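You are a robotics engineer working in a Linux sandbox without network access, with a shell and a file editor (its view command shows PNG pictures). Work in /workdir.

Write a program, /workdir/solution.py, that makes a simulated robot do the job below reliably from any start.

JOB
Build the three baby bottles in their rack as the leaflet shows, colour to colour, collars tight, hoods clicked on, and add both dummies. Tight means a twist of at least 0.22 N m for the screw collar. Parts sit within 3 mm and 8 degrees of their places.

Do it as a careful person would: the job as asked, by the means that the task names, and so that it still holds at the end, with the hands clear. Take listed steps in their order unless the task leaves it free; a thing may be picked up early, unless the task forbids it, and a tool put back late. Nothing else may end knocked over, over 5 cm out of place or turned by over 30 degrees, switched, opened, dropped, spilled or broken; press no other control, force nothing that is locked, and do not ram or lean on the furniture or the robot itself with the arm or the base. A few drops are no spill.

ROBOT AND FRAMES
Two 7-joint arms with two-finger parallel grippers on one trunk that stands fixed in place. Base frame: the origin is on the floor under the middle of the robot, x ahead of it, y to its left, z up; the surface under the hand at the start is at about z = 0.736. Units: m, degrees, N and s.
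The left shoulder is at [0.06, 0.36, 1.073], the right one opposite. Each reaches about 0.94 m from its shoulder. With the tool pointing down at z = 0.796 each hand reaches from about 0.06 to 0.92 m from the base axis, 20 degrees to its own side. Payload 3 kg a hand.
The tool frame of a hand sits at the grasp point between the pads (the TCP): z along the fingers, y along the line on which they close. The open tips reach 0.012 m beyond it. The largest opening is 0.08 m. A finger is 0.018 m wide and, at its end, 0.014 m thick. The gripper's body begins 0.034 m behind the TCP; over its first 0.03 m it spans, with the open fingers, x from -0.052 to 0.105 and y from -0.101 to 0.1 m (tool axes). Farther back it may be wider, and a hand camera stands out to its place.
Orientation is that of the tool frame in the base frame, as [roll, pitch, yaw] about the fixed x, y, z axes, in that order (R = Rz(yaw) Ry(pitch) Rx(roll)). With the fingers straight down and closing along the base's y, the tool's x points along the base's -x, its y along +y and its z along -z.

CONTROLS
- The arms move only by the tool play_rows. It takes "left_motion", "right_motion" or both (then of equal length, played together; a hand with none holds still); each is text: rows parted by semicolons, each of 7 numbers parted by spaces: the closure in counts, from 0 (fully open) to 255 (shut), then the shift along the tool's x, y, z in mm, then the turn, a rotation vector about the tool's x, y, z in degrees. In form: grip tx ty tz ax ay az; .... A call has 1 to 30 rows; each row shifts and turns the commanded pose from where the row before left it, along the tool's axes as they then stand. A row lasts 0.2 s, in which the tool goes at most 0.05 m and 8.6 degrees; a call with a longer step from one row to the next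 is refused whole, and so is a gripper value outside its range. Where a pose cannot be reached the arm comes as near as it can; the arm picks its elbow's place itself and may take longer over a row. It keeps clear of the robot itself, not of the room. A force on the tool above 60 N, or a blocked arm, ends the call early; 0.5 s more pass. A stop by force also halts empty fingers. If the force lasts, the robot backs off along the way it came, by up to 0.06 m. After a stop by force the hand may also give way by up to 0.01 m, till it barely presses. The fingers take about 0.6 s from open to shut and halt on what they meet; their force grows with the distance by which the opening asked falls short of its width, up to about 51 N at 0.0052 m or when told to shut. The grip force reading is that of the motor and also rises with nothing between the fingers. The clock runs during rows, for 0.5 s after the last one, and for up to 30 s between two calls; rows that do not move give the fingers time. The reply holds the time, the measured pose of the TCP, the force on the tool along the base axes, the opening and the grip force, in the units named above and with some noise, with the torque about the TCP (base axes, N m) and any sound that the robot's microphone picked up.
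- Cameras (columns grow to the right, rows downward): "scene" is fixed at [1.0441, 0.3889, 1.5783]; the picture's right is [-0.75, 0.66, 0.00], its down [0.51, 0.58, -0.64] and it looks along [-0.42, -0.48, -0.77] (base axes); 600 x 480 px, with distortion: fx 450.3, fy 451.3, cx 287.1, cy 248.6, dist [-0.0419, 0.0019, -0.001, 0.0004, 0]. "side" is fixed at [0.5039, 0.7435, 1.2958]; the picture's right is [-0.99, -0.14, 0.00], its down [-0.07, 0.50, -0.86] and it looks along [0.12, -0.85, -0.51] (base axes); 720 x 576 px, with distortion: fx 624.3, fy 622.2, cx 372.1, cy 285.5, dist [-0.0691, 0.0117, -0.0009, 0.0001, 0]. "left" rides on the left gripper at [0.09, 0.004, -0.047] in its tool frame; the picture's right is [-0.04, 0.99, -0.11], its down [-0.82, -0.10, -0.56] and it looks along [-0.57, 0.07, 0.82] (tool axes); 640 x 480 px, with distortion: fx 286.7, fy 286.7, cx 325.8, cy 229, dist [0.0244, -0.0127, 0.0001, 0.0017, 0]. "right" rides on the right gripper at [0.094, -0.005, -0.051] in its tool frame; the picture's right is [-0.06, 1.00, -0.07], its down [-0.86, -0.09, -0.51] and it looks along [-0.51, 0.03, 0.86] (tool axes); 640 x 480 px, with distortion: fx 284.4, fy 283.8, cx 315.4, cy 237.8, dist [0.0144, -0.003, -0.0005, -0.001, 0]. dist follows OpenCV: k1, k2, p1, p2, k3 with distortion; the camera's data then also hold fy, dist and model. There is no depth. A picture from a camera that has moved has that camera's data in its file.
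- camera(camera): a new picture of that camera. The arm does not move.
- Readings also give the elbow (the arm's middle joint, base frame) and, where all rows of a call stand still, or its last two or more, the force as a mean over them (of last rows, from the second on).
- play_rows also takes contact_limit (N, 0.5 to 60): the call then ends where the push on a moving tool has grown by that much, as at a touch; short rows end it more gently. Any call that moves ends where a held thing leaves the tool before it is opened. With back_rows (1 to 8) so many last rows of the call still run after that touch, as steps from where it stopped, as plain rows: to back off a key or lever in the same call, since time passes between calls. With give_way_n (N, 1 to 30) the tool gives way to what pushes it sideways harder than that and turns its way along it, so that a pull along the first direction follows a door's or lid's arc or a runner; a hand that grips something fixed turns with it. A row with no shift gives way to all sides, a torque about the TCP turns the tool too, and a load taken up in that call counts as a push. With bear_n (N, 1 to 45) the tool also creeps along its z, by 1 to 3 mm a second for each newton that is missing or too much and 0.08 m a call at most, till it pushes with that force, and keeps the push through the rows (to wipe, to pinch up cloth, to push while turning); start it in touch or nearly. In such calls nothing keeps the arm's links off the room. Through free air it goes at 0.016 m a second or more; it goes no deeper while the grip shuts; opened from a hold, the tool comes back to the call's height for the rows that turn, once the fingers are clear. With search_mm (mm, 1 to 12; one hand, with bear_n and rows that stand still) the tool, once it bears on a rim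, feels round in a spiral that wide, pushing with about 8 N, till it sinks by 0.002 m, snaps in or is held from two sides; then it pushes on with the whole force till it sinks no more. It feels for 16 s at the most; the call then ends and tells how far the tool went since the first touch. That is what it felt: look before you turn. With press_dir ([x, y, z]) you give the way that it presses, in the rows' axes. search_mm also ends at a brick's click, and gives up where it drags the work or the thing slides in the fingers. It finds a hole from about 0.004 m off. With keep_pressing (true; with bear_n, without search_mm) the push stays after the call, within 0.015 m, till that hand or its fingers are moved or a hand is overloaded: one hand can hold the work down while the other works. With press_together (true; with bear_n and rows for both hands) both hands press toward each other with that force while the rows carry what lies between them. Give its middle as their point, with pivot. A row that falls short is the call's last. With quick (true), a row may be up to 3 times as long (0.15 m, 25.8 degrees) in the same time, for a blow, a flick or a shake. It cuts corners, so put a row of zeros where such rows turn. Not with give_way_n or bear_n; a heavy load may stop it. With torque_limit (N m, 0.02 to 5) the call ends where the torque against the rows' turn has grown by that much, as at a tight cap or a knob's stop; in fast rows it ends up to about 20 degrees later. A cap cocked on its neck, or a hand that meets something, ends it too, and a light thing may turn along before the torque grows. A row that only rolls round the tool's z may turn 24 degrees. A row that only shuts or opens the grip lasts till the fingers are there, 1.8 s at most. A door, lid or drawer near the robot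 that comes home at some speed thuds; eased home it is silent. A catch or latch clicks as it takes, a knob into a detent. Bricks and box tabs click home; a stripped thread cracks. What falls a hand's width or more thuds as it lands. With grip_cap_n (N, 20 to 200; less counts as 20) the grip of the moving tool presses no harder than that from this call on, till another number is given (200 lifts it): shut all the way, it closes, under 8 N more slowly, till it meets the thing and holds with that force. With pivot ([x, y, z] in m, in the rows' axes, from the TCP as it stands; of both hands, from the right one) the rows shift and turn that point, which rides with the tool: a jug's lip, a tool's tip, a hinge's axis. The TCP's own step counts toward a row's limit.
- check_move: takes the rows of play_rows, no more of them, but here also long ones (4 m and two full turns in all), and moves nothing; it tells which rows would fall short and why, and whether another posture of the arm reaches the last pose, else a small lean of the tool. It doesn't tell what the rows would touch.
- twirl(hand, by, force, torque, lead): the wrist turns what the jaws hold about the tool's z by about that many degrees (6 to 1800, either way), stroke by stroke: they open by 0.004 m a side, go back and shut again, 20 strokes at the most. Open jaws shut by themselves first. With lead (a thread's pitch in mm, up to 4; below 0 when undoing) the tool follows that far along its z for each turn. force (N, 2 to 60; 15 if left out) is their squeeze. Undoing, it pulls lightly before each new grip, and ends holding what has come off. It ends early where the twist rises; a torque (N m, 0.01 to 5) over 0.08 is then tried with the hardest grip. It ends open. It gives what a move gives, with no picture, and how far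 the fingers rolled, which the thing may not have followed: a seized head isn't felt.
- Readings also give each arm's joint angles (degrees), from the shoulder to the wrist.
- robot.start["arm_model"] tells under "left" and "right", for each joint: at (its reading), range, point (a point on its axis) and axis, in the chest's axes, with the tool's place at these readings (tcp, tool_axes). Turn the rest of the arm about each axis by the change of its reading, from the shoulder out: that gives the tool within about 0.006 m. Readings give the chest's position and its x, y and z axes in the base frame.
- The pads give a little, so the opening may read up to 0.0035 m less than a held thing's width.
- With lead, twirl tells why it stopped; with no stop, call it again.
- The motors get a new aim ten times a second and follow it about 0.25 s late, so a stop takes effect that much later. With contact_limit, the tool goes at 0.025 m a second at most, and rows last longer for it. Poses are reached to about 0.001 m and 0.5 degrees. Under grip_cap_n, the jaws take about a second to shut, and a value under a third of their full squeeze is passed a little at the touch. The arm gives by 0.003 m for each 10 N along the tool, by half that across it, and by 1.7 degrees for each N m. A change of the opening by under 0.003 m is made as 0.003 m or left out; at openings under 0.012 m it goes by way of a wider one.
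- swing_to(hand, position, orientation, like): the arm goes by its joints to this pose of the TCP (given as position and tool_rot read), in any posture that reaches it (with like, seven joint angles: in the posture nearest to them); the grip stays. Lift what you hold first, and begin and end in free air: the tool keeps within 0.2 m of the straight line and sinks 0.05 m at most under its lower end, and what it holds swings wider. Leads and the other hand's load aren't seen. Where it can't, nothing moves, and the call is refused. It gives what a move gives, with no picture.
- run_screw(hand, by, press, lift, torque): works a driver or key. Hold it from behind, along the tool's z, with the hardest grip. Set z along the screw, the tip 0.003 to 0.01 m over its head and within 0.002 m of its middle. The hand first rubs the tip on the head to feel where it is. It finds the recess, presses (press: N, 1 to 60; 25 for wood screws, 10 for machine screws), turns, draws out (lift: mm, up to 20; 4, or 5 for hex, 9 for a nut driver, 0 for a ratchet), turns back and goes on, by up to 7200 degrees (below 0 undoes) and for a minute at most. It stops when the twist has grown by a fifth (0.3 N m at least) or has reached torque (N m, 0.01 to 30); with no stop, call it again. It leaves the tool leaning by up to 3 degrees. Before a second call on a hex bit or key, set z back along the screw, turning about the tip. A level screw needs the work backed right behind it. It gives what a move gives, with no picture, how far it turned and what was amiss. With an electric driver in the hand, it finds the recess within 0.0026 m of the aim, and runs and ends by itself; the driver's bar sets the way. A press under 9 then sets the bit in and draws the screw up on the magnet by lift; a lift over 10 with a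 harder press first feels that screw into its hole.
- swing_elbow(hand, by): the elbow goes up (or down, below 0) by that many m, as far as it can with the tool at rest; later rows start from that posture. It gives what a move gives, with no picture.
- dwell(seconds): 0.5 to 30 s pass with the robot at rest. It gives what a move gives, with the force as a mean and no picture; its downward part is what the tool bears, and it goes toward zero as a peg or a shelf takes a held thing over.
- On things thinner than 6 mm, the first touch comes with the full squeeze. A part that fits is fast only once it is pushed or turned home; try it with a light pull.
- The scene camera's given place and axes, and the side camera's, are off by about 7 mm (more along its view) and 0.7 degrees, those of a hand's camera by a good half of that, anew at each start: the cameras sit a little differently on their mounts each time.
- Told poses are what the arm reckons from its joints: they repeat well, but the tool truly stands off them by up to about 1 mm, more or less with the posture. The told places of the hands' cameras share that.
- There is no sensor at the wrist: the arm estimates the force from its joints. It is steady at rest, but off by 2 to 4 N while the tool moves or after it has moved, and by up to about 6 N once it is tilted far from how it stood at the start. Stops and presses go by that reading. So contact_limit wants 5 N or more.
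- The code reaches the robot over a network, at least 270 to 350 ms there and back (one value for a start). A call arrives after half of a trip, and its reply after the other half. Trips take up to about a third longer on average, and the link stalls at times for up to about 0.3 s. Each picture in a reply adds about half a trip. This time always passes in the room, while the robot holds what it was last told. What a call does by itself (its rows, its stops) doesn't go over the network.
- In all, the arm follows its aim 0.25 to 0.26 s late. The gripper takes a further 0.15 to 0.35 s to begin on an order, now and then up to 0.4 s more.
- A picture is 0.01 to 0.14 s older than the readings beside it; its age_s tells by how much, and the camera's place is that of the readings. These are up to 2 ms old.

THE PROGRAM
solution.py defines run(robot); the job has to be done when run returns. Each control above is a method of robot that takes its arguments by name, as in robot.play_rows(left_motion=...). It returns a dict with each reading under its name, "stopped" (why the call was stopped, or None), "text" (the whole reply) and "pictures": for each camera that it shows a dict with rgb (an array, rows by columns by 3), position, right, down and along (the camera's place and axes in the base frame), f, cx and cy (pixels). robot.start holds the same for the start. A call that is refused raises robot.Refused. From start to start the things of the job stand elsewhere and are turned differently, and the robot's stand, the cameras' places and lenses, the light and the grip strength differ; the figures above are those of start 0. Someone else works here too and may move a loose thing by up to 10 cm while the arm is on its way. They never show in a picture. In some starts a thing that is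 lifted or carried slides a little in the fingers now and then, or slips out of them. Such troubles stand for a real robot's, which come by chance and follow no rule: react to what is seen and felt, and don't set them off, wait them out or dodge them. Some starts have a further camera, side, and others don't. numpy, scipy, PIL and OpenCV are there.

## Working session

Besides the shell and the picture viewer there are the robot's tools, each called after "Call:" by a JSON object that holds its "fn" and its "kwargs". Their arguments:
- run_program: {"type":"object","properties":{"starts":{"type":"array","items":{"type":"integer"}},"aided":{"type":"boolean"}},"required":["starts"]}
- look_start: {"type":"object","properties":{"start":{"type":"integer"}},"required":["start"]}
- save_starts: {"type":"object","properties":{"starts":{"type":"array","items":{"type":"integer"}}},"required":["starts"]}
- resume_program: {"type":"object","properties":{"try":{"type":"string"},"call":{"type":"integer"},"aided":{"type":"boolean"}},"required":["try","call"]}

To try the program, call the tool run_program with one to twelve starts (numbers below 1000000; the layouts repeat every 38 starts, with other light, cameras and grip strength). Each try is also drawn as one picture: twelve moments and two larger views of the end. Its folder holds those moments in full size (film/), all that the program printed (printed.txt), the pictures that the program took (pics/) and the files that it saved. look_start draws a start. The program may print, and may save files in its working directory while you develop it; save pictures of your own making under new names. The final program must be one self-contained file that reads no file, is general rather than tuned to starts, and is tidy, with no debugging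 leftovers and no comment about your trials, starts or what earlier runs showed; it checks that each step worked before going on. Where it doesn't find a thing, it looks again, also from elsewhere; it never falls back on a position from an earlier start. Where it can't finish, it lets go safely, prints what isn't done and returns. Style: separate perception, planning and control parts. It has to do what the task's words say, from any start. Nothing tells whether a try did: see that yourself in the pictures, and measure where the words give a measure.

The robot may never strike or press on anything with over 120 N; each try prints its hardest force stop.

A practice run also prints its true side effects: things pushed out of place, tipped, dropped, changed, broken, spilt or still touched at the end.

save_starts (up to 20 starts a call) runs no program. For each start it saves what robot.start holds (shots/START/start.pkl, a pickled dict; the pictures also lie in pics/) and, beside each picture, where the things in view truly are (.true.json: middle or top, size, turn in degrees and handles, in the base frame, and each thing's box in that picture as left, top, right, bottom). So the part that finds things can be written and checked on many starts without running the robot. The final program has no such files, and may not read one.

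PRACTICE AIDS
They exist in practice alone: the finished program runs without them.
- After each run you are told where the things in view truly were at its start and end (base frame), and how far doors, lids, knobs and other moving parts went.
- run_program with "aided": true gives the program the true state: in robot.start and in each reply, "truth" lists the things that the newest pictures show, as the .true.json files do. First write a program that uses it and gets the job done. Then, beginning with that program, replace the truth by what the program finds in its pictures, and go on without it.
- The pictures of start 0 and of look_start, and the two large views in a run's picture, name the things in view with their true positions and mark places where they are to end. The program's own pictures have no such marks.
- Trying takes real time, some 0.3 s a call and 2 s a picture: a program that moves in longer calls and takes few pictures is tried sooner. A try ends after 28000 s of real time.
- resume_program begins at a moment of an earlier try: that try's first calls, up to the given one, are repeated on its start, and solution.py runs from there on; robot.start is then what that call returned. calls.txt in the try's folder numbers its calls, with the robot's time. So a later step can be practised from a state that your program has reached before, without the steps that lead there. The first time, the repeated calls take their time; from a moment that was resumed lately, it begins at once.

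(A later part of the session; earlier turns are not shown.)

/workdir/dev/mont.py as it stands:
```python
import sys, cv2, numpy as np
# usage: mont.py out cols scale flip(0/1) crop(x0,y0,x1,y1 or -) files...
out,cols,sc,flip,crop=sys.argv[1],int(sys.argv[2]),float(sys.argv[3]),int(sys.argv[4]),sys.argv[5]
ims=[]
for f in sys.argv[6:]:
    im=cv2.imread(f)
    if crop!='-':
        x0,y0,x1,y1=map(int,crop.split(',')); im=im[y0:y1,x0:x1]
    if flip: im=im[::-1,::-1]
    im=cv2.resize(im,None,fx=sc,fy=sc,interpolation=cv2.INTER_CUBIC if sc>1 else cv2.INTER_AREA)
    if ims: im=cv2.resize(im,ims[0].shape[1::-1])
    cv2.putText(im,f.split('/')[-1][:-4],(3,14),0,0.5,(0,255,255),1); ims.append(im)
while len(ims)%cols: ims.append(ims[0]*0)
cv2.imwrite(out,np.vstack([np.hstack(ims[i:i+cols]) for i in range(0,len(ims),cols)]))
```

Call:
{"fn": "run_program", "kwargs": {"starts": [4,10,13,15,35,80,73,2,11,20,22,25], "aided": true}}

```text
start 4: the program ran to its end; ended at 83 s after 46 calls; force stops 0; side effects: none; picture: runs/016_start4/film.png
truly, at the start (base frame, m): bottle rack middle [0.664, 0.034, 0.755], turned -85.0 degrees; baby bottle middle [0.621, 0.406, 0.791], turned -125.0 degrees; air vent middle [0.935, -0.282, 0.768], turned -165.0 degrees; bottle teat middle [0.715, 0.464, 0.756], turned 102.0 degrees; baby bottle middle [0.705, 0.258, 0.791], turned 92.0 degrees; air vent middle [0.642, -0.344, 0.768], turned 107.0 degrees; bottle teat middle [0.554, 0.228, 0.756], turned 122.0 degrees; baby bottle middle [0.795, 0.221, 0.791], turned 146.0 degrees; air vent middle [0.699, -0.165, 0.768], turned 55.0 degrees; bottle teat middle [0.707, 0.534, 0.756], turned 32.0 degrees; baby dummy middle [0.829, -0.358, 0.754], turned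 150.0 degrees; baby dummy middle [0.733, -0.451, 0.759], turned -157.0 degrees; screw collar middle [0.799, -0.031, 0.75], turned -165.0 degrees; bottle hood middle [0.458, -0.108, 0.757], turned -105.0 degrees; screw collar middle [0.582, -0.437, 0.75], turned 149.0 degrees; bottle hood middle [0.516, 0.078, 0.757], turned -50.0 degrees
truly, at the end (base frame, m): bottle rack middle [0.664, 0.034, 0.755], turned -85.0 degrees; baby bottle middle [0.621, 0.406, 0.791], turned -125.0 degrees; air vent middle [0.935, -0.282, 0.768], turned -165.0 degrees; bottle teat middle [0.715, 0.464, 0.756], turned 102.0 degrees; baby bottle middle [0.705, 0.258, 0.791], turned 92.0 degrees; air vent middle [0.642, -0.344, 0.768], turned 107.0 degrees; bottle teat middle [0.554, 0.228, 0.756], turned 122.0 degrees; baby bottle middle [0.795, 0.221, 0.791], turned 146.0 degrees; air vent middle [0.699, -0.165, 0.768], turned 55.0 degrees; bottle teat middle [0.707, 0.534, 0.756], turned 32.0 degrees; baby dummy middle [0.829, -0.358, 0.754], turned 150.0 degrees; baby dummy middle [0.733, -0.451, 0.759], turned -157.0 degrees; screw collar middle [0.799, -0.031, 0.75], turned -165.0 degrees; bottle hood middle [0.458, -0.108, 0.757], turned -105.0 degrees; screw collar middle [0.582, -0.437, 0.75], turned 149.0 degrees; bottle hood middle [0.516, 0.078, 0.757], turned -50.0 degrees

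start 10: the program ran to its end; ended at 91 s after 46 calls; force stops 0; side effects: none; picture: runs/016_start10/film.png
truly, at the start (base frame, m): bottle rack middle [0.593, -0.122, 0.749], turned -99.0 degrees; baby bottle middle [0.738, 0.193, 0.781], turned -150.0 degrees; air vent middle [0.486, -0.414, 0.76], turned 91.0 degrees; bottle teat middle [0.715, -0.069, 0.749], turned 130.0 degrees; baby bottle middle [0.788, 0.28, 0.781], turned -176.0 degrees; air vent middle [0.74, -0.326, 0.76], turned 48.0 degrees; bottle teat middle [0.507, 0.398, 0.749], turned 30.0 degrees; baby bottle middle [0.596, 0.195, 0.781], turned 160.0 degrees; air vent middle [0.565, -0.318, 0.743], turned -83.0 degrees; bottle teat middle [0.521, 0.194, 0.749], turned -92.0 degrees; baby dummy middle [0.685, -0.454, 0.752], turned 116.0 degrees; baby dummy middle [0.361, -0.486, 0.752], turned -103.0 degrees; screw collar middle [0.402, -0.408, 0.744], turned -82.0 degrees; bottle hood middle [0.387, -0.259, 0.751], turned -46.0 degrees; screw collar middle [0.704, -0.536, 0.744], turned 95.0 degrees; bottle hood middle [0.396, -0.109, 0.751], turned -17.0 degrees
truly, at the end (base frame, m): bottle rack middle [0.593, -0.122, 0.749], turned -99.0 degrees; baby bottle middle [0.738, 0.193, 0.781], turned -150.0 degrees; air vent middle [0.486, -0.414, 0.76], turned 91.0 degrees; bottle teat middle [0.715, -0.069, 0.749], turned 130.0 degrees; baby bottle middle [0.788, 0.28, 0.781], turned -176.0 degrees; air vent middle [0.74, -0.326, 0.76], turned 48.0 degrees; bottle teat middle [0.507, 0.398, 0.749], turned 30.0 degrees; baby bottle middle [0.596, 0.195, 0.781], turned 160.0 degrees; air vent middle [0.565, -0.318, 0.743], turned -83.0 degrees; bottle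 teat middle [0.521, 0.194, 0.749], turned -92.0 degrees; baby dummy middle [0.685, -0.454, 0.752], turned 116.0 degrees; baby dummy middle [0.361, -0.486, 0.752], turned -103.0 degrees; screw collar middle [0.402, -0.408, 0.744], turned -82.0 degrees; bottle hood middle [0.387, -0.259, 0.751], turned -46.0 degrees; screw collar middle [0.704, -0.536, 0.744], turned 95.0 degrees; bottle hood middle [0.396, -0.109, 0.751], turned -17.0 degrees

start 13: the program ran to its end; ended at 89 s after 46 calls; force stops 0; side effects: none; picture: runs/016_start13/film.png
truly, at the start (base frame, m): bottle rack middle [0.567, -0.142, 0.757], turned -80.0 degrees; baby bottle middle [0.427, -0.008, 0.792], turned -96.0 degrees; air vent middle [0.369, -0.258, 0.769], turned -146.0 degrees; bottle teat middle [0.698, 0.03, 0.757], turned 124.0 degrees; baby bottle middle [0.467, 0.165, 0.792], turned -107.0 degrees; air vent middle [0.575, -0.434, 0.777], turned 90.0 degrees; bottle teat middle [0.752, -0.091, 0.757], turned 75.0 degrees; baby bottle middle [0.7, 0.305, 0.792], turned 109.0 degrees; air vent middle [0.665, -0.613, 0.769], turned -144.0 degrees; bottle teat middle [0.797, 0.137, 0.757], turned 177.0 degrees; baby dummy middle [0.7, -0.466, 0.76], turned 109.0 degrees; baby dummy middle [0.499, -0.645, 0.753], turned -71.0 degrees; screw collar middle [0.707, -0.373, 0.751], turned -41.0 degrees; bottle hood middle [0.381, -0.393, 0.759], turned 162.0 degrees; screw collar middle [0.405, -0.16, 0.751], turned -66.0 degrees; bottle hood middle [0.348, -0.544, 0.759], turned 150.0 degrees
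truly, at the end (base frame, m): bottle rack middle [0.567, -0.142, 0.757], turned -80.0 degrees; baby bottle middle [0.427, -0.008, 0.792], turned -96.0 degrees; air vent middle [0.369, -0.258, 0.769], turned -146.0 degrees; bottle teat middle [0.698, 0.03, 0.757], turned 124.0 degrees; baby bottle middle [0.467, 0.165, 0.792], turned -107.0 degrees; air vent middle [0.575, -0.434, 0.777], turned 90.0 degrees; bottle teat middle [0.752, -0.091, 0.757], turned 75.0 degrees; baby bottle middle [0.7, 0.305, 0.792], turned 109.0 degrees; air vent middle [0.665, -0.613, 0.769], turned -144.0 degrees; bottle teat middle [0.797, 0.137, 0.757], turned 177.0 degrees; baby dummy middle [0.7, -0.466, 0.76], turned 109.0 degrees; baby dummy middle [0.499, -0.645, 0.753], turned -71.0 degrees; screw collar middle [0.707, -0.373, 0.751], turned -41.0 degrees; bottle hood middle [0.381, -0.393, 0.759], turned 162.0 degrees; screw collar middle [0.405, -0.16, 0.751], turned -66.0 degrees; bottle hood middle [0.348, -0.544, 0.759], turned 150.0 degrees

start 15: the program ran to its end; ended at 87 s after 45 calls; force stops 0; side effects: none; picture: runs/016_start15/film.png
truly, at the start (base frame, m): bottle rack middle [0.579, -0.131, 0.75], turned -101.0 degrees; baby bottle middle [0.545, 0.079, 0.784], turned -94.0 degrees; air vent middle [0.506, -0.661, 0.762], turned -171.0 degrees; bottle teat middle [0.734, 0.32, 0.751], turned -41.0 degrees; baby bottle middle [0.683, -0.243, 0.784], turned 121.0 degrees; air vent middle [0.683, -0.378, 0.762], turned 64.0 degrees; bottle teat middle [0.649, 0.131, 0.751], turned -165.0 degrees; baby bottle middle [0.726, 0.157, 0.784], turned -97.0 degrees; air vent middle [0.472, -0.474, 0.762], turned 175.0 degrees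; bottle teat middle [0.72, -0.048, 0.751], turned 164.0 degrees; baby dummy middle [0.379, -0.518, 0.753], turned -37.0 degrees; baby dummy middle [0.608, -0.61, 0.746], turned 17.0 degrees; screw collar middle [0.322, -0.35, 0.744], turned 86.0 degrees; bottle hood middle [0.434, -0.619, 0.752], turned -176.0 degrees; screw collar middle [0.526, -0.313, 0.744], turned 149.0 degrees; bottle hood middle [0.409, -0.362, 0.752], turned 43.0 degrees
truly, at the end (base frame, m): bottle rack middle [0.579, -0.131, 0.75], turned -101.0 degrees; baby bottle middle [0.545, 0.079, 0.784], turned -94.0 degrees; air vent middle [0.506, -0.661, 0.762], turned -171.0 degrees; bottle teat middle [0.734, 0.32, 0.751], turned -41.0 degrees; baby bottle middle [0.683, -0.243, 0.784], turned 121.0 degrees; air vent middle [0.683, -0.378, 0.762], turned 64.0 degrees; bottle teat middle [0.649, 0.131, 0.751], turned -165.0 degrees; baby bottle middle [0.726, 0.157, 0.784], turned -97.0 degrees; air vent middle [0.472, -0.474, 0.762], turned 175.0 degrees; bottle teat middle [0.72, -0.048, 0.751], turned 164.0 degrees; baby dummy middle [0.379, -0.518, 0.753], turned -37.0 degrees; baby dummy middle [0.608, -0.61, 0.746], turned 17.0 degrees; screw collar middle [0.322, -0.35, 0.744], turned 86.0 degrees; bottle hood middle [0.434, -0.619, 0.752], turned -176.0 degrees; screw collar middle [0.526, -0.313, 0.744], turned 149.0 degrees; bottle hood middle [0.409, -0.362, 0.752], turned 43.0 degrees

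start 35: the program ran to its end; ended at 76 s after 45 calls; force stops 0; side effects: none; picture: runs/016_start35/film.png
truly, at the start (base frame, m): bottle rack middle [0.584, 0.256, 0.761], turned 97.0 degrees; baby bottle middle [0.373, 0.25, 0.795], turned -108.0 degrees; air vent middle [0.791, -0.076, 0.773], turned -100.0 degrees; bottle teat middle [0.46, 0.639, 0.762], turned 133.0 degrees; baby bottle middle [0.527, 0.508, 0.795], turned -92.0 degrees; air vent middle [0.561, -0.054, 0.773], turned 18.0 degrees; bottle teat middle [0.494, 0.429, 0.762], turned 12.0 degrees; baby bottle middle [0.325, 0.492, 0.795], turned -42.0 degrees; air vent middle [0.411, -0.02, 0.773], turned 121.0 degrees; bottle teat middle [0.466, 0.118, 0.762], turned -43.0 degrees; baby dummy middle [0.758, -0.201, 0.76], turned 29.0 degrees; baby dummy middle [0.872, -0.183, 0.765], turned 37.0 degrees; screw collar middle [0.558, -0.18, 0.756], turned -134.0 degrees; bottle hood middle [0.485, -0.008, 0.763], turned -34.0 degrees; screw collar middle [0.766, -0.359, 0.756], turned 54.0 degrees; bottle hood middle [0.525, -0.354, 0.763], turned 45.0 degrees
truly, at the end (base frame, m): bottle rack middle [0.584, 0.256, 0.761], turned 97.0 degrees; baby bottle middle [0.373, 0.25, 0.795], turned -108.0 degrees; air vent middle [0.791, -0.076, 0.773], turned -100.0 degrees; baby bottle middle [0.527, 0.508, 0.795], turned -92.0 degrees; air vent middle [0.561, -0.054, 0.773], turned 18.0 degrees; bottle teat middle [0.494, 0.429, 0.762], turned 12.0 degrees; baby bottle middle [0.325, 0.492, 0.795], turned -42.0 degrees; air vent middle [0.411, -0.02, 0.773], turned 121.0 degrees; bottle teat middle [0.466, 0.118, 0.762], turned -43.0 degrees; baby dummy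 middle [0.758, -0.201, 0.76], turned 29.0 degrees; baby dummy middle [0.872, -0.183, 0.765], turned 37.0 degrees; screw collar middle [0.558, -0.18, 0.756], turned -134.0 degrees; bottle hood middle [0.485, -0.008, 0.763], turned -34.0 degrees; screw collar middle [0.766, -0.359, 0.756], turned 54.0 degrees; bottle hood middle [0.525, -0.354, 0.763], turned 45.0 degrees; screw collar middle [0.391, 0.157, 0.756], turned 102.0 degrees

start 80: the program ran to its end; ended at 88 s after 46 calls; force stops 0; side effects: none; picture: runs/016_start80/film.png
truly, at the start (base frame, m): bottle rack middle [0.664, 0.034, 0.755], turned -85.0 degrees; baby bottle middle [0.621, 0.406, 0.791], turned -125.0 degrees; air vent middle [0.935, -0.282, 0.768], turned -165.0 degrees; bottle teat middle [0.715, 0.464, 0.756], turned 102.0 degrees; baby bottle middle [0.705, 0.258, 0.791], turned 92.0 degrees; air vent middle [0.642, -0.344, 0.768], turned 107.0 degrees; bottle teat middle [0.554, 0.228, 0.756], turned 122.0 degrees; baby bottle middle [0.795, 0.221, 0.791], turned 146.0 degrees; air vent middle [0.699, -0.165, 0.768], turned 55.0 degrees; bottle teat middle [0.707, 0.534, 0.756], turned 32.0 degrees; baby dummy middle [0.857, -0.348, 0.756], turned 60.0 degrees; baby dummy middle [0.733, -0.451, 0.759], turned -157.0 degrees; screw collar middle [0.799, -0.031, 0.75], turned -165.0 degrees; bottle hood middle [0.458, -0.108, 0.757], turned -105.0 degrees; screw collar middle [0.582, -0.437, 0.75], turned 149.0 degrees; bottle hood middle [0.516, 0.078, 0.757], turned -50.0 degrees
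truly, at the end (base frame, m): bottle rack middle [0.664, 0.034, 0.755], turned -85.0 degrees; baby bottle middle [0.621, 0.406, 0.791], turned -125.0 degrees; air vent middle [0.935, -0.282, 0.768], turned -165.0 degrees; bottle teat middle [0.715, 0.464, 0.756], turned 102.0 degrees; baby bottle middle [0.705, 0.258, 0.791], turned 92.0 degrees; air vent middle [0.642, -0.344, 0.768], turned 107.0 degrees; bottle teat middle [0.554, 0.228, 0.756], turned 122.0 degrees; baby bottle middle [0.795, 0.221, 0.791], turned 146.0 degrees; air vent middle [0.699, -0.165, 0.768], turned 55.0 degrees; bottle teat middle [0.707, 0.534, 0.756], turned 32.0 degrees; baby dummy middle [0.857, -0.348, 0.756], turned 60.0 degrees; baby dummy middle [0.733, -0.451, 0.759], turned -157.0 degrees; screw collar middle [0.799, -0.031, 0.75], turned -165.0 degrees; bottle hood middle [0.458, -0.108, 0.757], turned -105.0 degrees; screw collar middle [0.582, -0.437, 0.75], turned 149.0 degrees; bottle hood middle [0.516, 0.078, 0.757], turned -50.0 degrees

start 73: the program ran to its end; ended at 82 s after 45 calls; force stops 0; side effects: none; picture: runs/016_start73/film.png
truly, at the start (base frame, m): bottle rack middle [0.584, 0.256, 0.761], turned 97.0 degrees; baby bottle middle [0.373, 0.25, 0.795], turned -108.0 degrees; air vent middle [0.791, -0.076, 0.773], turned -100.0 degrees; bottle teat middle [0.46, 0.639, 0.762], turned 133.0 degrees; baby bottle middle [0.527, 0.508, 0.795], turned -92.0 degrees; air vent middle [0.561, -0.054, 0.773], turned 18.0 degrees; bottle teat middle [0.494, 0.429, 0.762], turned 12.0 degrees; baby bottle middle [0.325, 0.492, 0.795], turned -42.0 degrees; air vent middle [0.411, -0.02, 0.773], turned 121.0 degrees; bottle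 teat middle [0.466, 0.118, 0.762], turned -43.0 degrees; baby dummy middle [0.785, -0.186, 0.762], turned -141.0 degrees; baby dummy middle [0.872, -0.183, 0.765], turned 37.0 degrees; screw collar middle [0.558, -0.18, 0.756], turned -134.0 degrees; bottle hood middle [0.485, -0.008, 0.763], turned -34.0 degrees; screw collar middle [0.766, -0.359, 0.756], turned 54.0 degrees; bottle hood middle [0.525, -0.354, 0.763], turned 45.0 degrees
truly, at the end (base frame, m): bottle rack middle [0.584, 0.256, 0.761], turned 97.0 degrees; baby bottle middle [0.373, 0.25, 0.795], turned -108.0 degrees; air vent middle [0.791, -0.076, 0.773], turned -100.0 degrees; bottle teat middle [0.46, 0.639, 0.762], turned 133.0 degrees; baby bottle middle [0.527, 0.508, 0.795], turned -92.0 degrees; air vent middle [0.561, -0.054, 0.773], turned 18.0 degrees; bottle teat middle [0.494, 0.429, 0.762], turned 12.0 degrees; baby bottle middle [0.325, 0.492, 0.795], turned -42.0 degrees; air vent middle [0.411, -0.02, 0.773], turned 121.0 degrees; bottle teat middle [0.466, 0.118, 0.762], turned -43.0 degrees; baby dummy middle [0.785, -0.186, 0.762], turned -141.0 degrees; baby dummy middle [0.872, -0.183, 0.765], turned 37.0 degrees; screw collar middle [0.558, -0.18, 0.756], turned -134.0 degrees; bottle hood middle [0.485, -0.008, 0.763], turned -34.0 degrees; screw collar middle [0.766, -0.359, 0.756], turned 54.0 degrees; bottle hood middle [0.525, -0.354, 0.763], turned 45.0 degrees

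start 2: the program ran to its end; ended at 88 s after 46 calls; force stops 0; side effects: none; picture: runs/016_start2/film.png
truly, at the start (base frame, m): bottle rack middle [0.603, -0.128, 0.756], turned -100.0 degrees; baby bottle middle [0.483, -0.018, 0.793], turned 78.0 degrees; air vent middle [0.334, -0.348, 0.769], turned 56.0 degrees; bottle teat middle [0.471, 0.144, 0.756], turned 140.0 degrees; baby bottle middle [0.47, -0.13, 0.793], turned -26.0 degrees; air vent middle [0.647, -0.313, 0.777], turned 88.0 degrees; bottle teat middle [0.658, 0.063, 0.756], turned -72.0 degrees; baby bottle middle [0.831, 0.14, 0.793], turned -84.0 degrees; air vent middle [0.458, -0.25, 0.769], turned 152.0 degrees; bottle teat middle [0.688, 0.322, 0.756], turned 71.0 degrees; baby dummy middle [0.522, -0.332, 0.759], turned 29.0 degrees; baby dummy middle [0.497, -0.64, 0.759], turned -165.0 degrees; screw collar middle [0.718, -0.174, 0.75], turned -86.0 degrees; bottle hood middle [0.389, -0.251, 0.758], turned 178.0 degrees; screw collar middle [0.525, -0.489, 0.75], turned 110.0 degrees; bottle hood middle [0.446, -0.469, 0.758], turned 151.0 degrees
truly, at the end (base frame, m): bottle rack middle [0.603, -0.128, 0.756], turned -100.0 degrees; baby bottle middle [0.483, -0.018, 0.793], turned 78.0 degrees; air vent middle [0.334, -0.348, 0.769], turned 56.0 degrees; bottle teat middle [0.471, 0.144, 0.756], turned 140.0 degrees; baby bottle middle [0.47, -0.13, 0.793], turned -26.0 degrees; air vent middle [0.647, -0.313, 0.777], turned 88.0 degrees; bottle teat middle [0.658, 0.063, 0.756], turned -72.0 degrees; baby bottle middle [0.831, 0.14, 0.793], turned -84.0 degrees; air vent middle [0.458, -0.25, 0.769], turned 152.0 degrees; bottle teat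 middle [0.688, 0.322, 0.756], turned 71.0 degrees; baby dummy middle [0.522, -0.332, 0.759], turned 29.0 degrees; baby dummy middle [0.497, -0.64, 0.759], turned -165.0 degrees; screw collar middle [0.718, -0.174, 0.75], turned -86.0 degrees; bottle hood middle [0.389, -0.251, 0.758], turned 178.0 degrees; screw collar middle [0.525, -0.489, 0.75], turned 110.0 degrees; bottle hood middle [0.446, -0.469, 0.758], turned 151.0 degrees

start 11: the program ran to its end; ended at 85 s after 45 calls; force stops 0; side effects: none; picture: runs/016_start11/film.png
truly, at the start (base frame, m): bottle rack middle [0.612, 0.015, 0.766], turned -80.0 degrees; baby bottle middle [0.562, 0.404, 0.804], turned -171.0 degrees; air vent middle [0.445, -0.022, 0.779], turned -20.0 degrees; bottle teat middle [0.675, 0.207, 0.767], turned -151.0 degrees; baby bottle middle [0.736, 0.059, 0.804], turned 45.0 degrees; air vent middle [0.384, -0.121, 0.779], turned 84.0 degrees; bottle teat middle [0.66, -0.53, 0.767], turned 93.0 degrees; baby bottle middle [0.508, 0.298, 0.804], turned -3.0 degrees; air vent middle [0.712, -0.247, 0.779], turned 6.0 degrees; bottle teat middle [0.525, -0.276, 0.767], turned -16.0 degrees; baby dummy middle [0.791, -0.429, 0.77], turned -26.0 degrees; baby dummy middle [0.443, -0.338, 0.77], turned 46.0 degrees; screw collar middle [0.737, -0.016, 0.76], turned 176.0 degrees; bottle hood middle [0.422, -0.251, 0.768], turned 25.0 degrees; screw collar middle [0.477, -0.433, 0.76], turned 54.0 degrees; bottle hood middle [0.453, -0.126, 0.768], turned 141.0 degrees
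truly, at the end (base frame, m): bottle rack middle [0.612, 0.015, 0.766], turned -80.0 degrees; baby bottle middle [0.562, 0.404, 0.804], turned -171.0 degrees; air vent middle [0.445, -0.022, 0.779], turned -20.0 degrees; bottle teat middle [0.675, 0.207, 0.767], turned -151.0 degrees; baby bottle middle [0.736, 0.059, 0.804], turned 45.0 degrees; air vent middle [0.384, -0.121, 0.779], turned 84.0 degrees; bottle teat middle [0.66, -0.53, 0.767], turned 93.0 degrees; baby bottle middle [0.508, 0.298, 0.804], turned -3.0 degrees; air vent middle [0.712, -0.247, 0.779], turned 6.0 degrees; bottle teat middle [0.525, -0.276, 0.767], turned -16.0 degrees; baby dummy middle [0.791, -0.429, 0.77], turned -26.0 degrees; baby dummy middle [0.443, -0.338, 0.77], turned 46.0 degrees; screw collar middle [0.737, -0.016, 0.76], turned 176.0 degrees; bottle hood middle [0.422, -0.251, 0.768], turned 25.0 degrees; screw collar middle [0.477, -0.433, 0.76], turned 54.0 degrees; bottle hood middle [0.453, -0.126, 0.768], turned 141.0 degrees

start 20: the program ran to its end; ended at 84 s after 44 calls; force stops 0; side effects: none; picture: runs/016_start20/film.png
truly, at the start (base frame, m): bottle rack middle [0.793, 0.134, 0.754], turned 103.0 degrees; baby bottle middle [0.586, 0.224, 0.791], turned 18.0 degrees; air vent middle [0.68, -0.202, 0.767], turned -72.0 degrees; bottle teat middle [0.559, 0.086, 0.755], turned -101.0 degrees; baby bottle middle [0.655, 0.087, 0.791], turned -167.0 degrees; air vent middle [0.951, -0.258, 0.767], turned 72.0 degrees; bottle teat middle [0.693, 0.315, 0.755], turned 80.0 degrees; baby bottle middle [0.691, 0.511, 0.791], turned -68.0 degrees; air vent middle [0.873, -0.041, 0.767], turned -114.0 degrees; bottle teat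 middle [0.494, 0.42, 0.755], turned -161.0 degrees; baby dummy middle [0.792, -0.437, 0.758], turned -166.0 degrees; baby dummy middle [0.917, -0.373, 0.758], turned -4.0 degrees; screw collar middle [0.651, -0.065, 0.748], turned 13.0 degrees; bottle hood middle [0.748, -0.193, 0.756], turned -153.0 degrees; screw collar middle [0.64, -0.275, 0.748], turned 96.0 degrees; bottle hood middle [0.726, -0.069, 0.756], turned 98.0 degrees
truly, at the end (base frame, m): bottle rack middle [0.793, 0.134, 0.754], turned 103.0 degrees; baby bottle middle [0.586, 0.224, 0.791], turned 18.0 degrees; air vent middle [0.68, -0.202, 0.767], turned -72.0 degrees; bottle teat middle [0.559, 0.086, 0.755], turned -101.0 degrees; baby bottle middle [0.655, 0.087, 0.791], turned -167.0 degrees; air vent middle [0.951, -0.258, 0.767], turned 72.0 degrees; bottle teat middle [0.693, 0.315, 0.755], turned 80.0 degrees; baby bottle middle [0.691, 0.511, 0.791], turned -68.0 degrees; air vent middle [0.873, -0.041, 0.767], turned -114.0 degrees; bottle teat middle [0.494, 0.42, 0.755], turned -161.0 degrees; baby dummy middle [0.792, -0.437, 0.758], turned -166.0 degrees; baby dummy middle [0.917, -0.373, 0.758], turned -4.0 degrees; screw collar middle [0.651, -0.065, 0.748], turned 13.0 degrees; bottle hood middle [0.748, -0.193, 0.756], turned -153.0 degrees; screw collar middle [0.64, -0.275, 0.748], turned 96.0 degrees; bottle hood middle [0.726, -0.069, 0.756], turned 98.0 degrees

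start 22: the program ran to its end; ended at 90 s after 45 calls; force stops 0; side effects: none; picture: runs/016_start22/film.png
truly, at the start (base frame, m): bottle rack middle [0.467, 0.202, 0.764], turned -3.0 degrees; baby bottle middle [0.571, 0.369, 0.799], turned -80.0 degrees; air vent middle [0.363, 0.032, 0.776], turned -23.0 degrees; bottle teat middle [0.487, 0.376, 0.764], turned -162.0 degrees; baby bottle middle [0.736, 0.59, 0.799], turned -5.0 degrees; air vent middle [0.729, -0.062, 0.776], turned 35.0 degrees; bottle teat middle [0.554, -0.079, 0.764], turned -39.0 degrees; baby bottle middle [0.425, 0.419, 0.799], turned -135.0 degrees; air vent middle [0.604, -0.254, 0.776], turned 19.0 degrees; bottle teat middle [0.851, -0.139, 0.764], turned 26.0 degrees; baby dummy middle [0.482, -0.252, 0.767], turned 165.0 degrees; baby dummy middle [0.543, -0.181, 0.767], turned 84.0 degrees; screw collar middle [0.706, 0.088, 0.758], turned -135.0 degrees; bottle hood middle [0.61, 0.498, 0.766], turned 101.0 degrees; screw collar middle [0.402, -0.135, 0.758], turned 88.0 degrees; bottle hood middle [0.461, -0.061, 0.766], turned -48.0 degrees
truly, at the end (base frame, m): bottle rack middle [0.467, 0.202, 0.764], turned -3.0 degrees; baby bottle middle [0.571, 0.369, 0.799], turned -80.0 degrees; air vent middle [0.363, 0.032, 0.776], turned -23.0 degrees; bottle teat middle [0.487, 0.376, 0.764], turned -162.0 degrees; baby bottle middle [0.736, 0.59, 0.799], turned -5.0 degrees; air vent middle [0.729, -0.062, 0.776], turned 35.0 degrees; bottle teat middle [0.554, -0.079, 0.764], turned -39.0 degrees; baby bottle middle [0.425, 0.419, 0.799], turned -135.0 degrees; air vent middle [0.604, -0.254, 0.776], turned 19.0 degrees; bottle teat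 middle [0.851, -0.139, 0.764], turned 26.0 degrees; baby dummy middle [0.482, -0.252, 0.767], turned 165.0 degrees; baby dummy middle [0.543, -0.181, 0.767], turned 84.0 degrees; screw collar middle [0.706, 0.088, 0.758], turned -135.0 degrees; bottle hood middle [0.61, 0.498, 0.766], turned 101.0 degrees; screw collar middle [0.402, -0.135, 0.758], turned 88.0 degrees; bottle hood middle [0.461, -0.061, 0.766], turned -48.0 degrees

start 25: the program ran to its end; ended at 83 s after 45 calls; force stops 0; side effects: none; picture: runs/016_start25/film.png
truly, at the start (base frame, m): bottle rack middle [0.593, 0.279, 0.764], turned -171.0 degrees; baby bottle middle [0.454, 0.373, 0.798], turned -25.0 degrees; air vent middle [0.573, -0.028, 0.776], turned 36.0 degrees; bottle teat middle [0.52, 0.64, 0.765], turned 19.0 degrees; baby bottle middle [0.559, 0.573, 0.798], turned 110.0 degrees; air vent middle [0.81, 0.177, 0.776], turned -65.0 degrees; bottle teat middle [0.664, 0.514, 0.765], turned 174.0 degrees; baby bottle middle [0.795, 0.575, 0.798], turned -92.0 degrees; air vent middle [0.819, -0.242, 0.776], turned -54.0 degrees; bottle teat middle [0.541, 0.375, 0.765], turned 143.0 degrees; baby dummy middle [0.873, 0.095, 0.768], turned 94.0 degrees; baby dummy middle [0.757, -0.159, 0.768], turned 56.0 degrees; screw collar middle [0.589, -0.181, 0.759], turned 118.0 degrees; bottle hood middle [0.732, -0.089, 0.766], turned -37.0 degrees; screw collar middle [0.845, -0.31, 0.759], turned 172.0 degrees; bottle hood middle [0.66, -0.133, 0.766], turned 144.0 degrees
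truly, at the end (base frame, m): bottle rack middle [0.593, 0.279, 0.764], turned -171.0 degrees; baby bottle middle [0.454, 0.373, 0.798], turned -25.0 degrees; air vent middle [0.573, -0.028, 0.776], turned 36.0 degrees; bottle teat middle [0.52, 0.64, 0.765], turned 19.0 degrees; baby bottle middle [0.559, 0.573, 0.798], turned 110.0 degrees; air vent middle [0.81, 0.177, 0.776], turned -65.0 degrees; bottle teat middle [0.664, 0.514, 0.765], turned 174.0 degrees; baby bottle middle [0.795, 0.575, 0.798], turned -92.0 degrees; air vent middle [0.819, -0.242, 0.776], turned -54.0 degrees; bottle teat middle [0.541, 0.375, 0.765], turned 143.0 degrees; baby dummy middle [0.873, 0.095, 0.768], turned 94.0 degrees; baby dummy middle [0.757, -0.159, 0.768], turned 56.0 degrees; screw collar middle [0.589, -0.181, 0.759], turned 118.0 degrees; bottle hood middle [0.732, -0.089, 0.766], turned -37.0 degrees; screw collar middle [0.845, -0.31, 0.759], turned 172.0 degrees; bottle hood middle [0.66, -0.133, 0.766], turned 144.0 degrees
```

```bash
cd /workdir; ls -l --time-style=full-iso runs/016_start*/log.pkl | awk '{print $7,$9}'; python3 dev/mont.py pics/m.png 4 0.7 0 - $(for d in runs/016_start*; do ls $d/pics/*right.png | grep -v 000_ | sed -n 5p; done)
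```

```text
04:07:10.625219789 runs/016_start10/log.pkl
04:07:28.113220625 runs/016_start11/log.pkl
04:07:55.797221948 runs/016_start13/log.pkl
04:07:42.289221302 runs/016_start15/log.pkl
04:07:36.789221039 runs/016_start2/log.pkl
04:07:04.413219492 runs/016_start20/log.pkl
04:08:08.597222560 runs/016_start22/log.pkl
04:07:41.001221241 runs/016_start25/log.pkl
04:08:02.281222258 runs/016_start35/log.pkl
04:06:58.789219223 runs/016_start4/log.pkl
04:08:02.609222274 runs/016_start73/log.pkl
04:07:03.585219452 runs/016_start80/log.pkl
```

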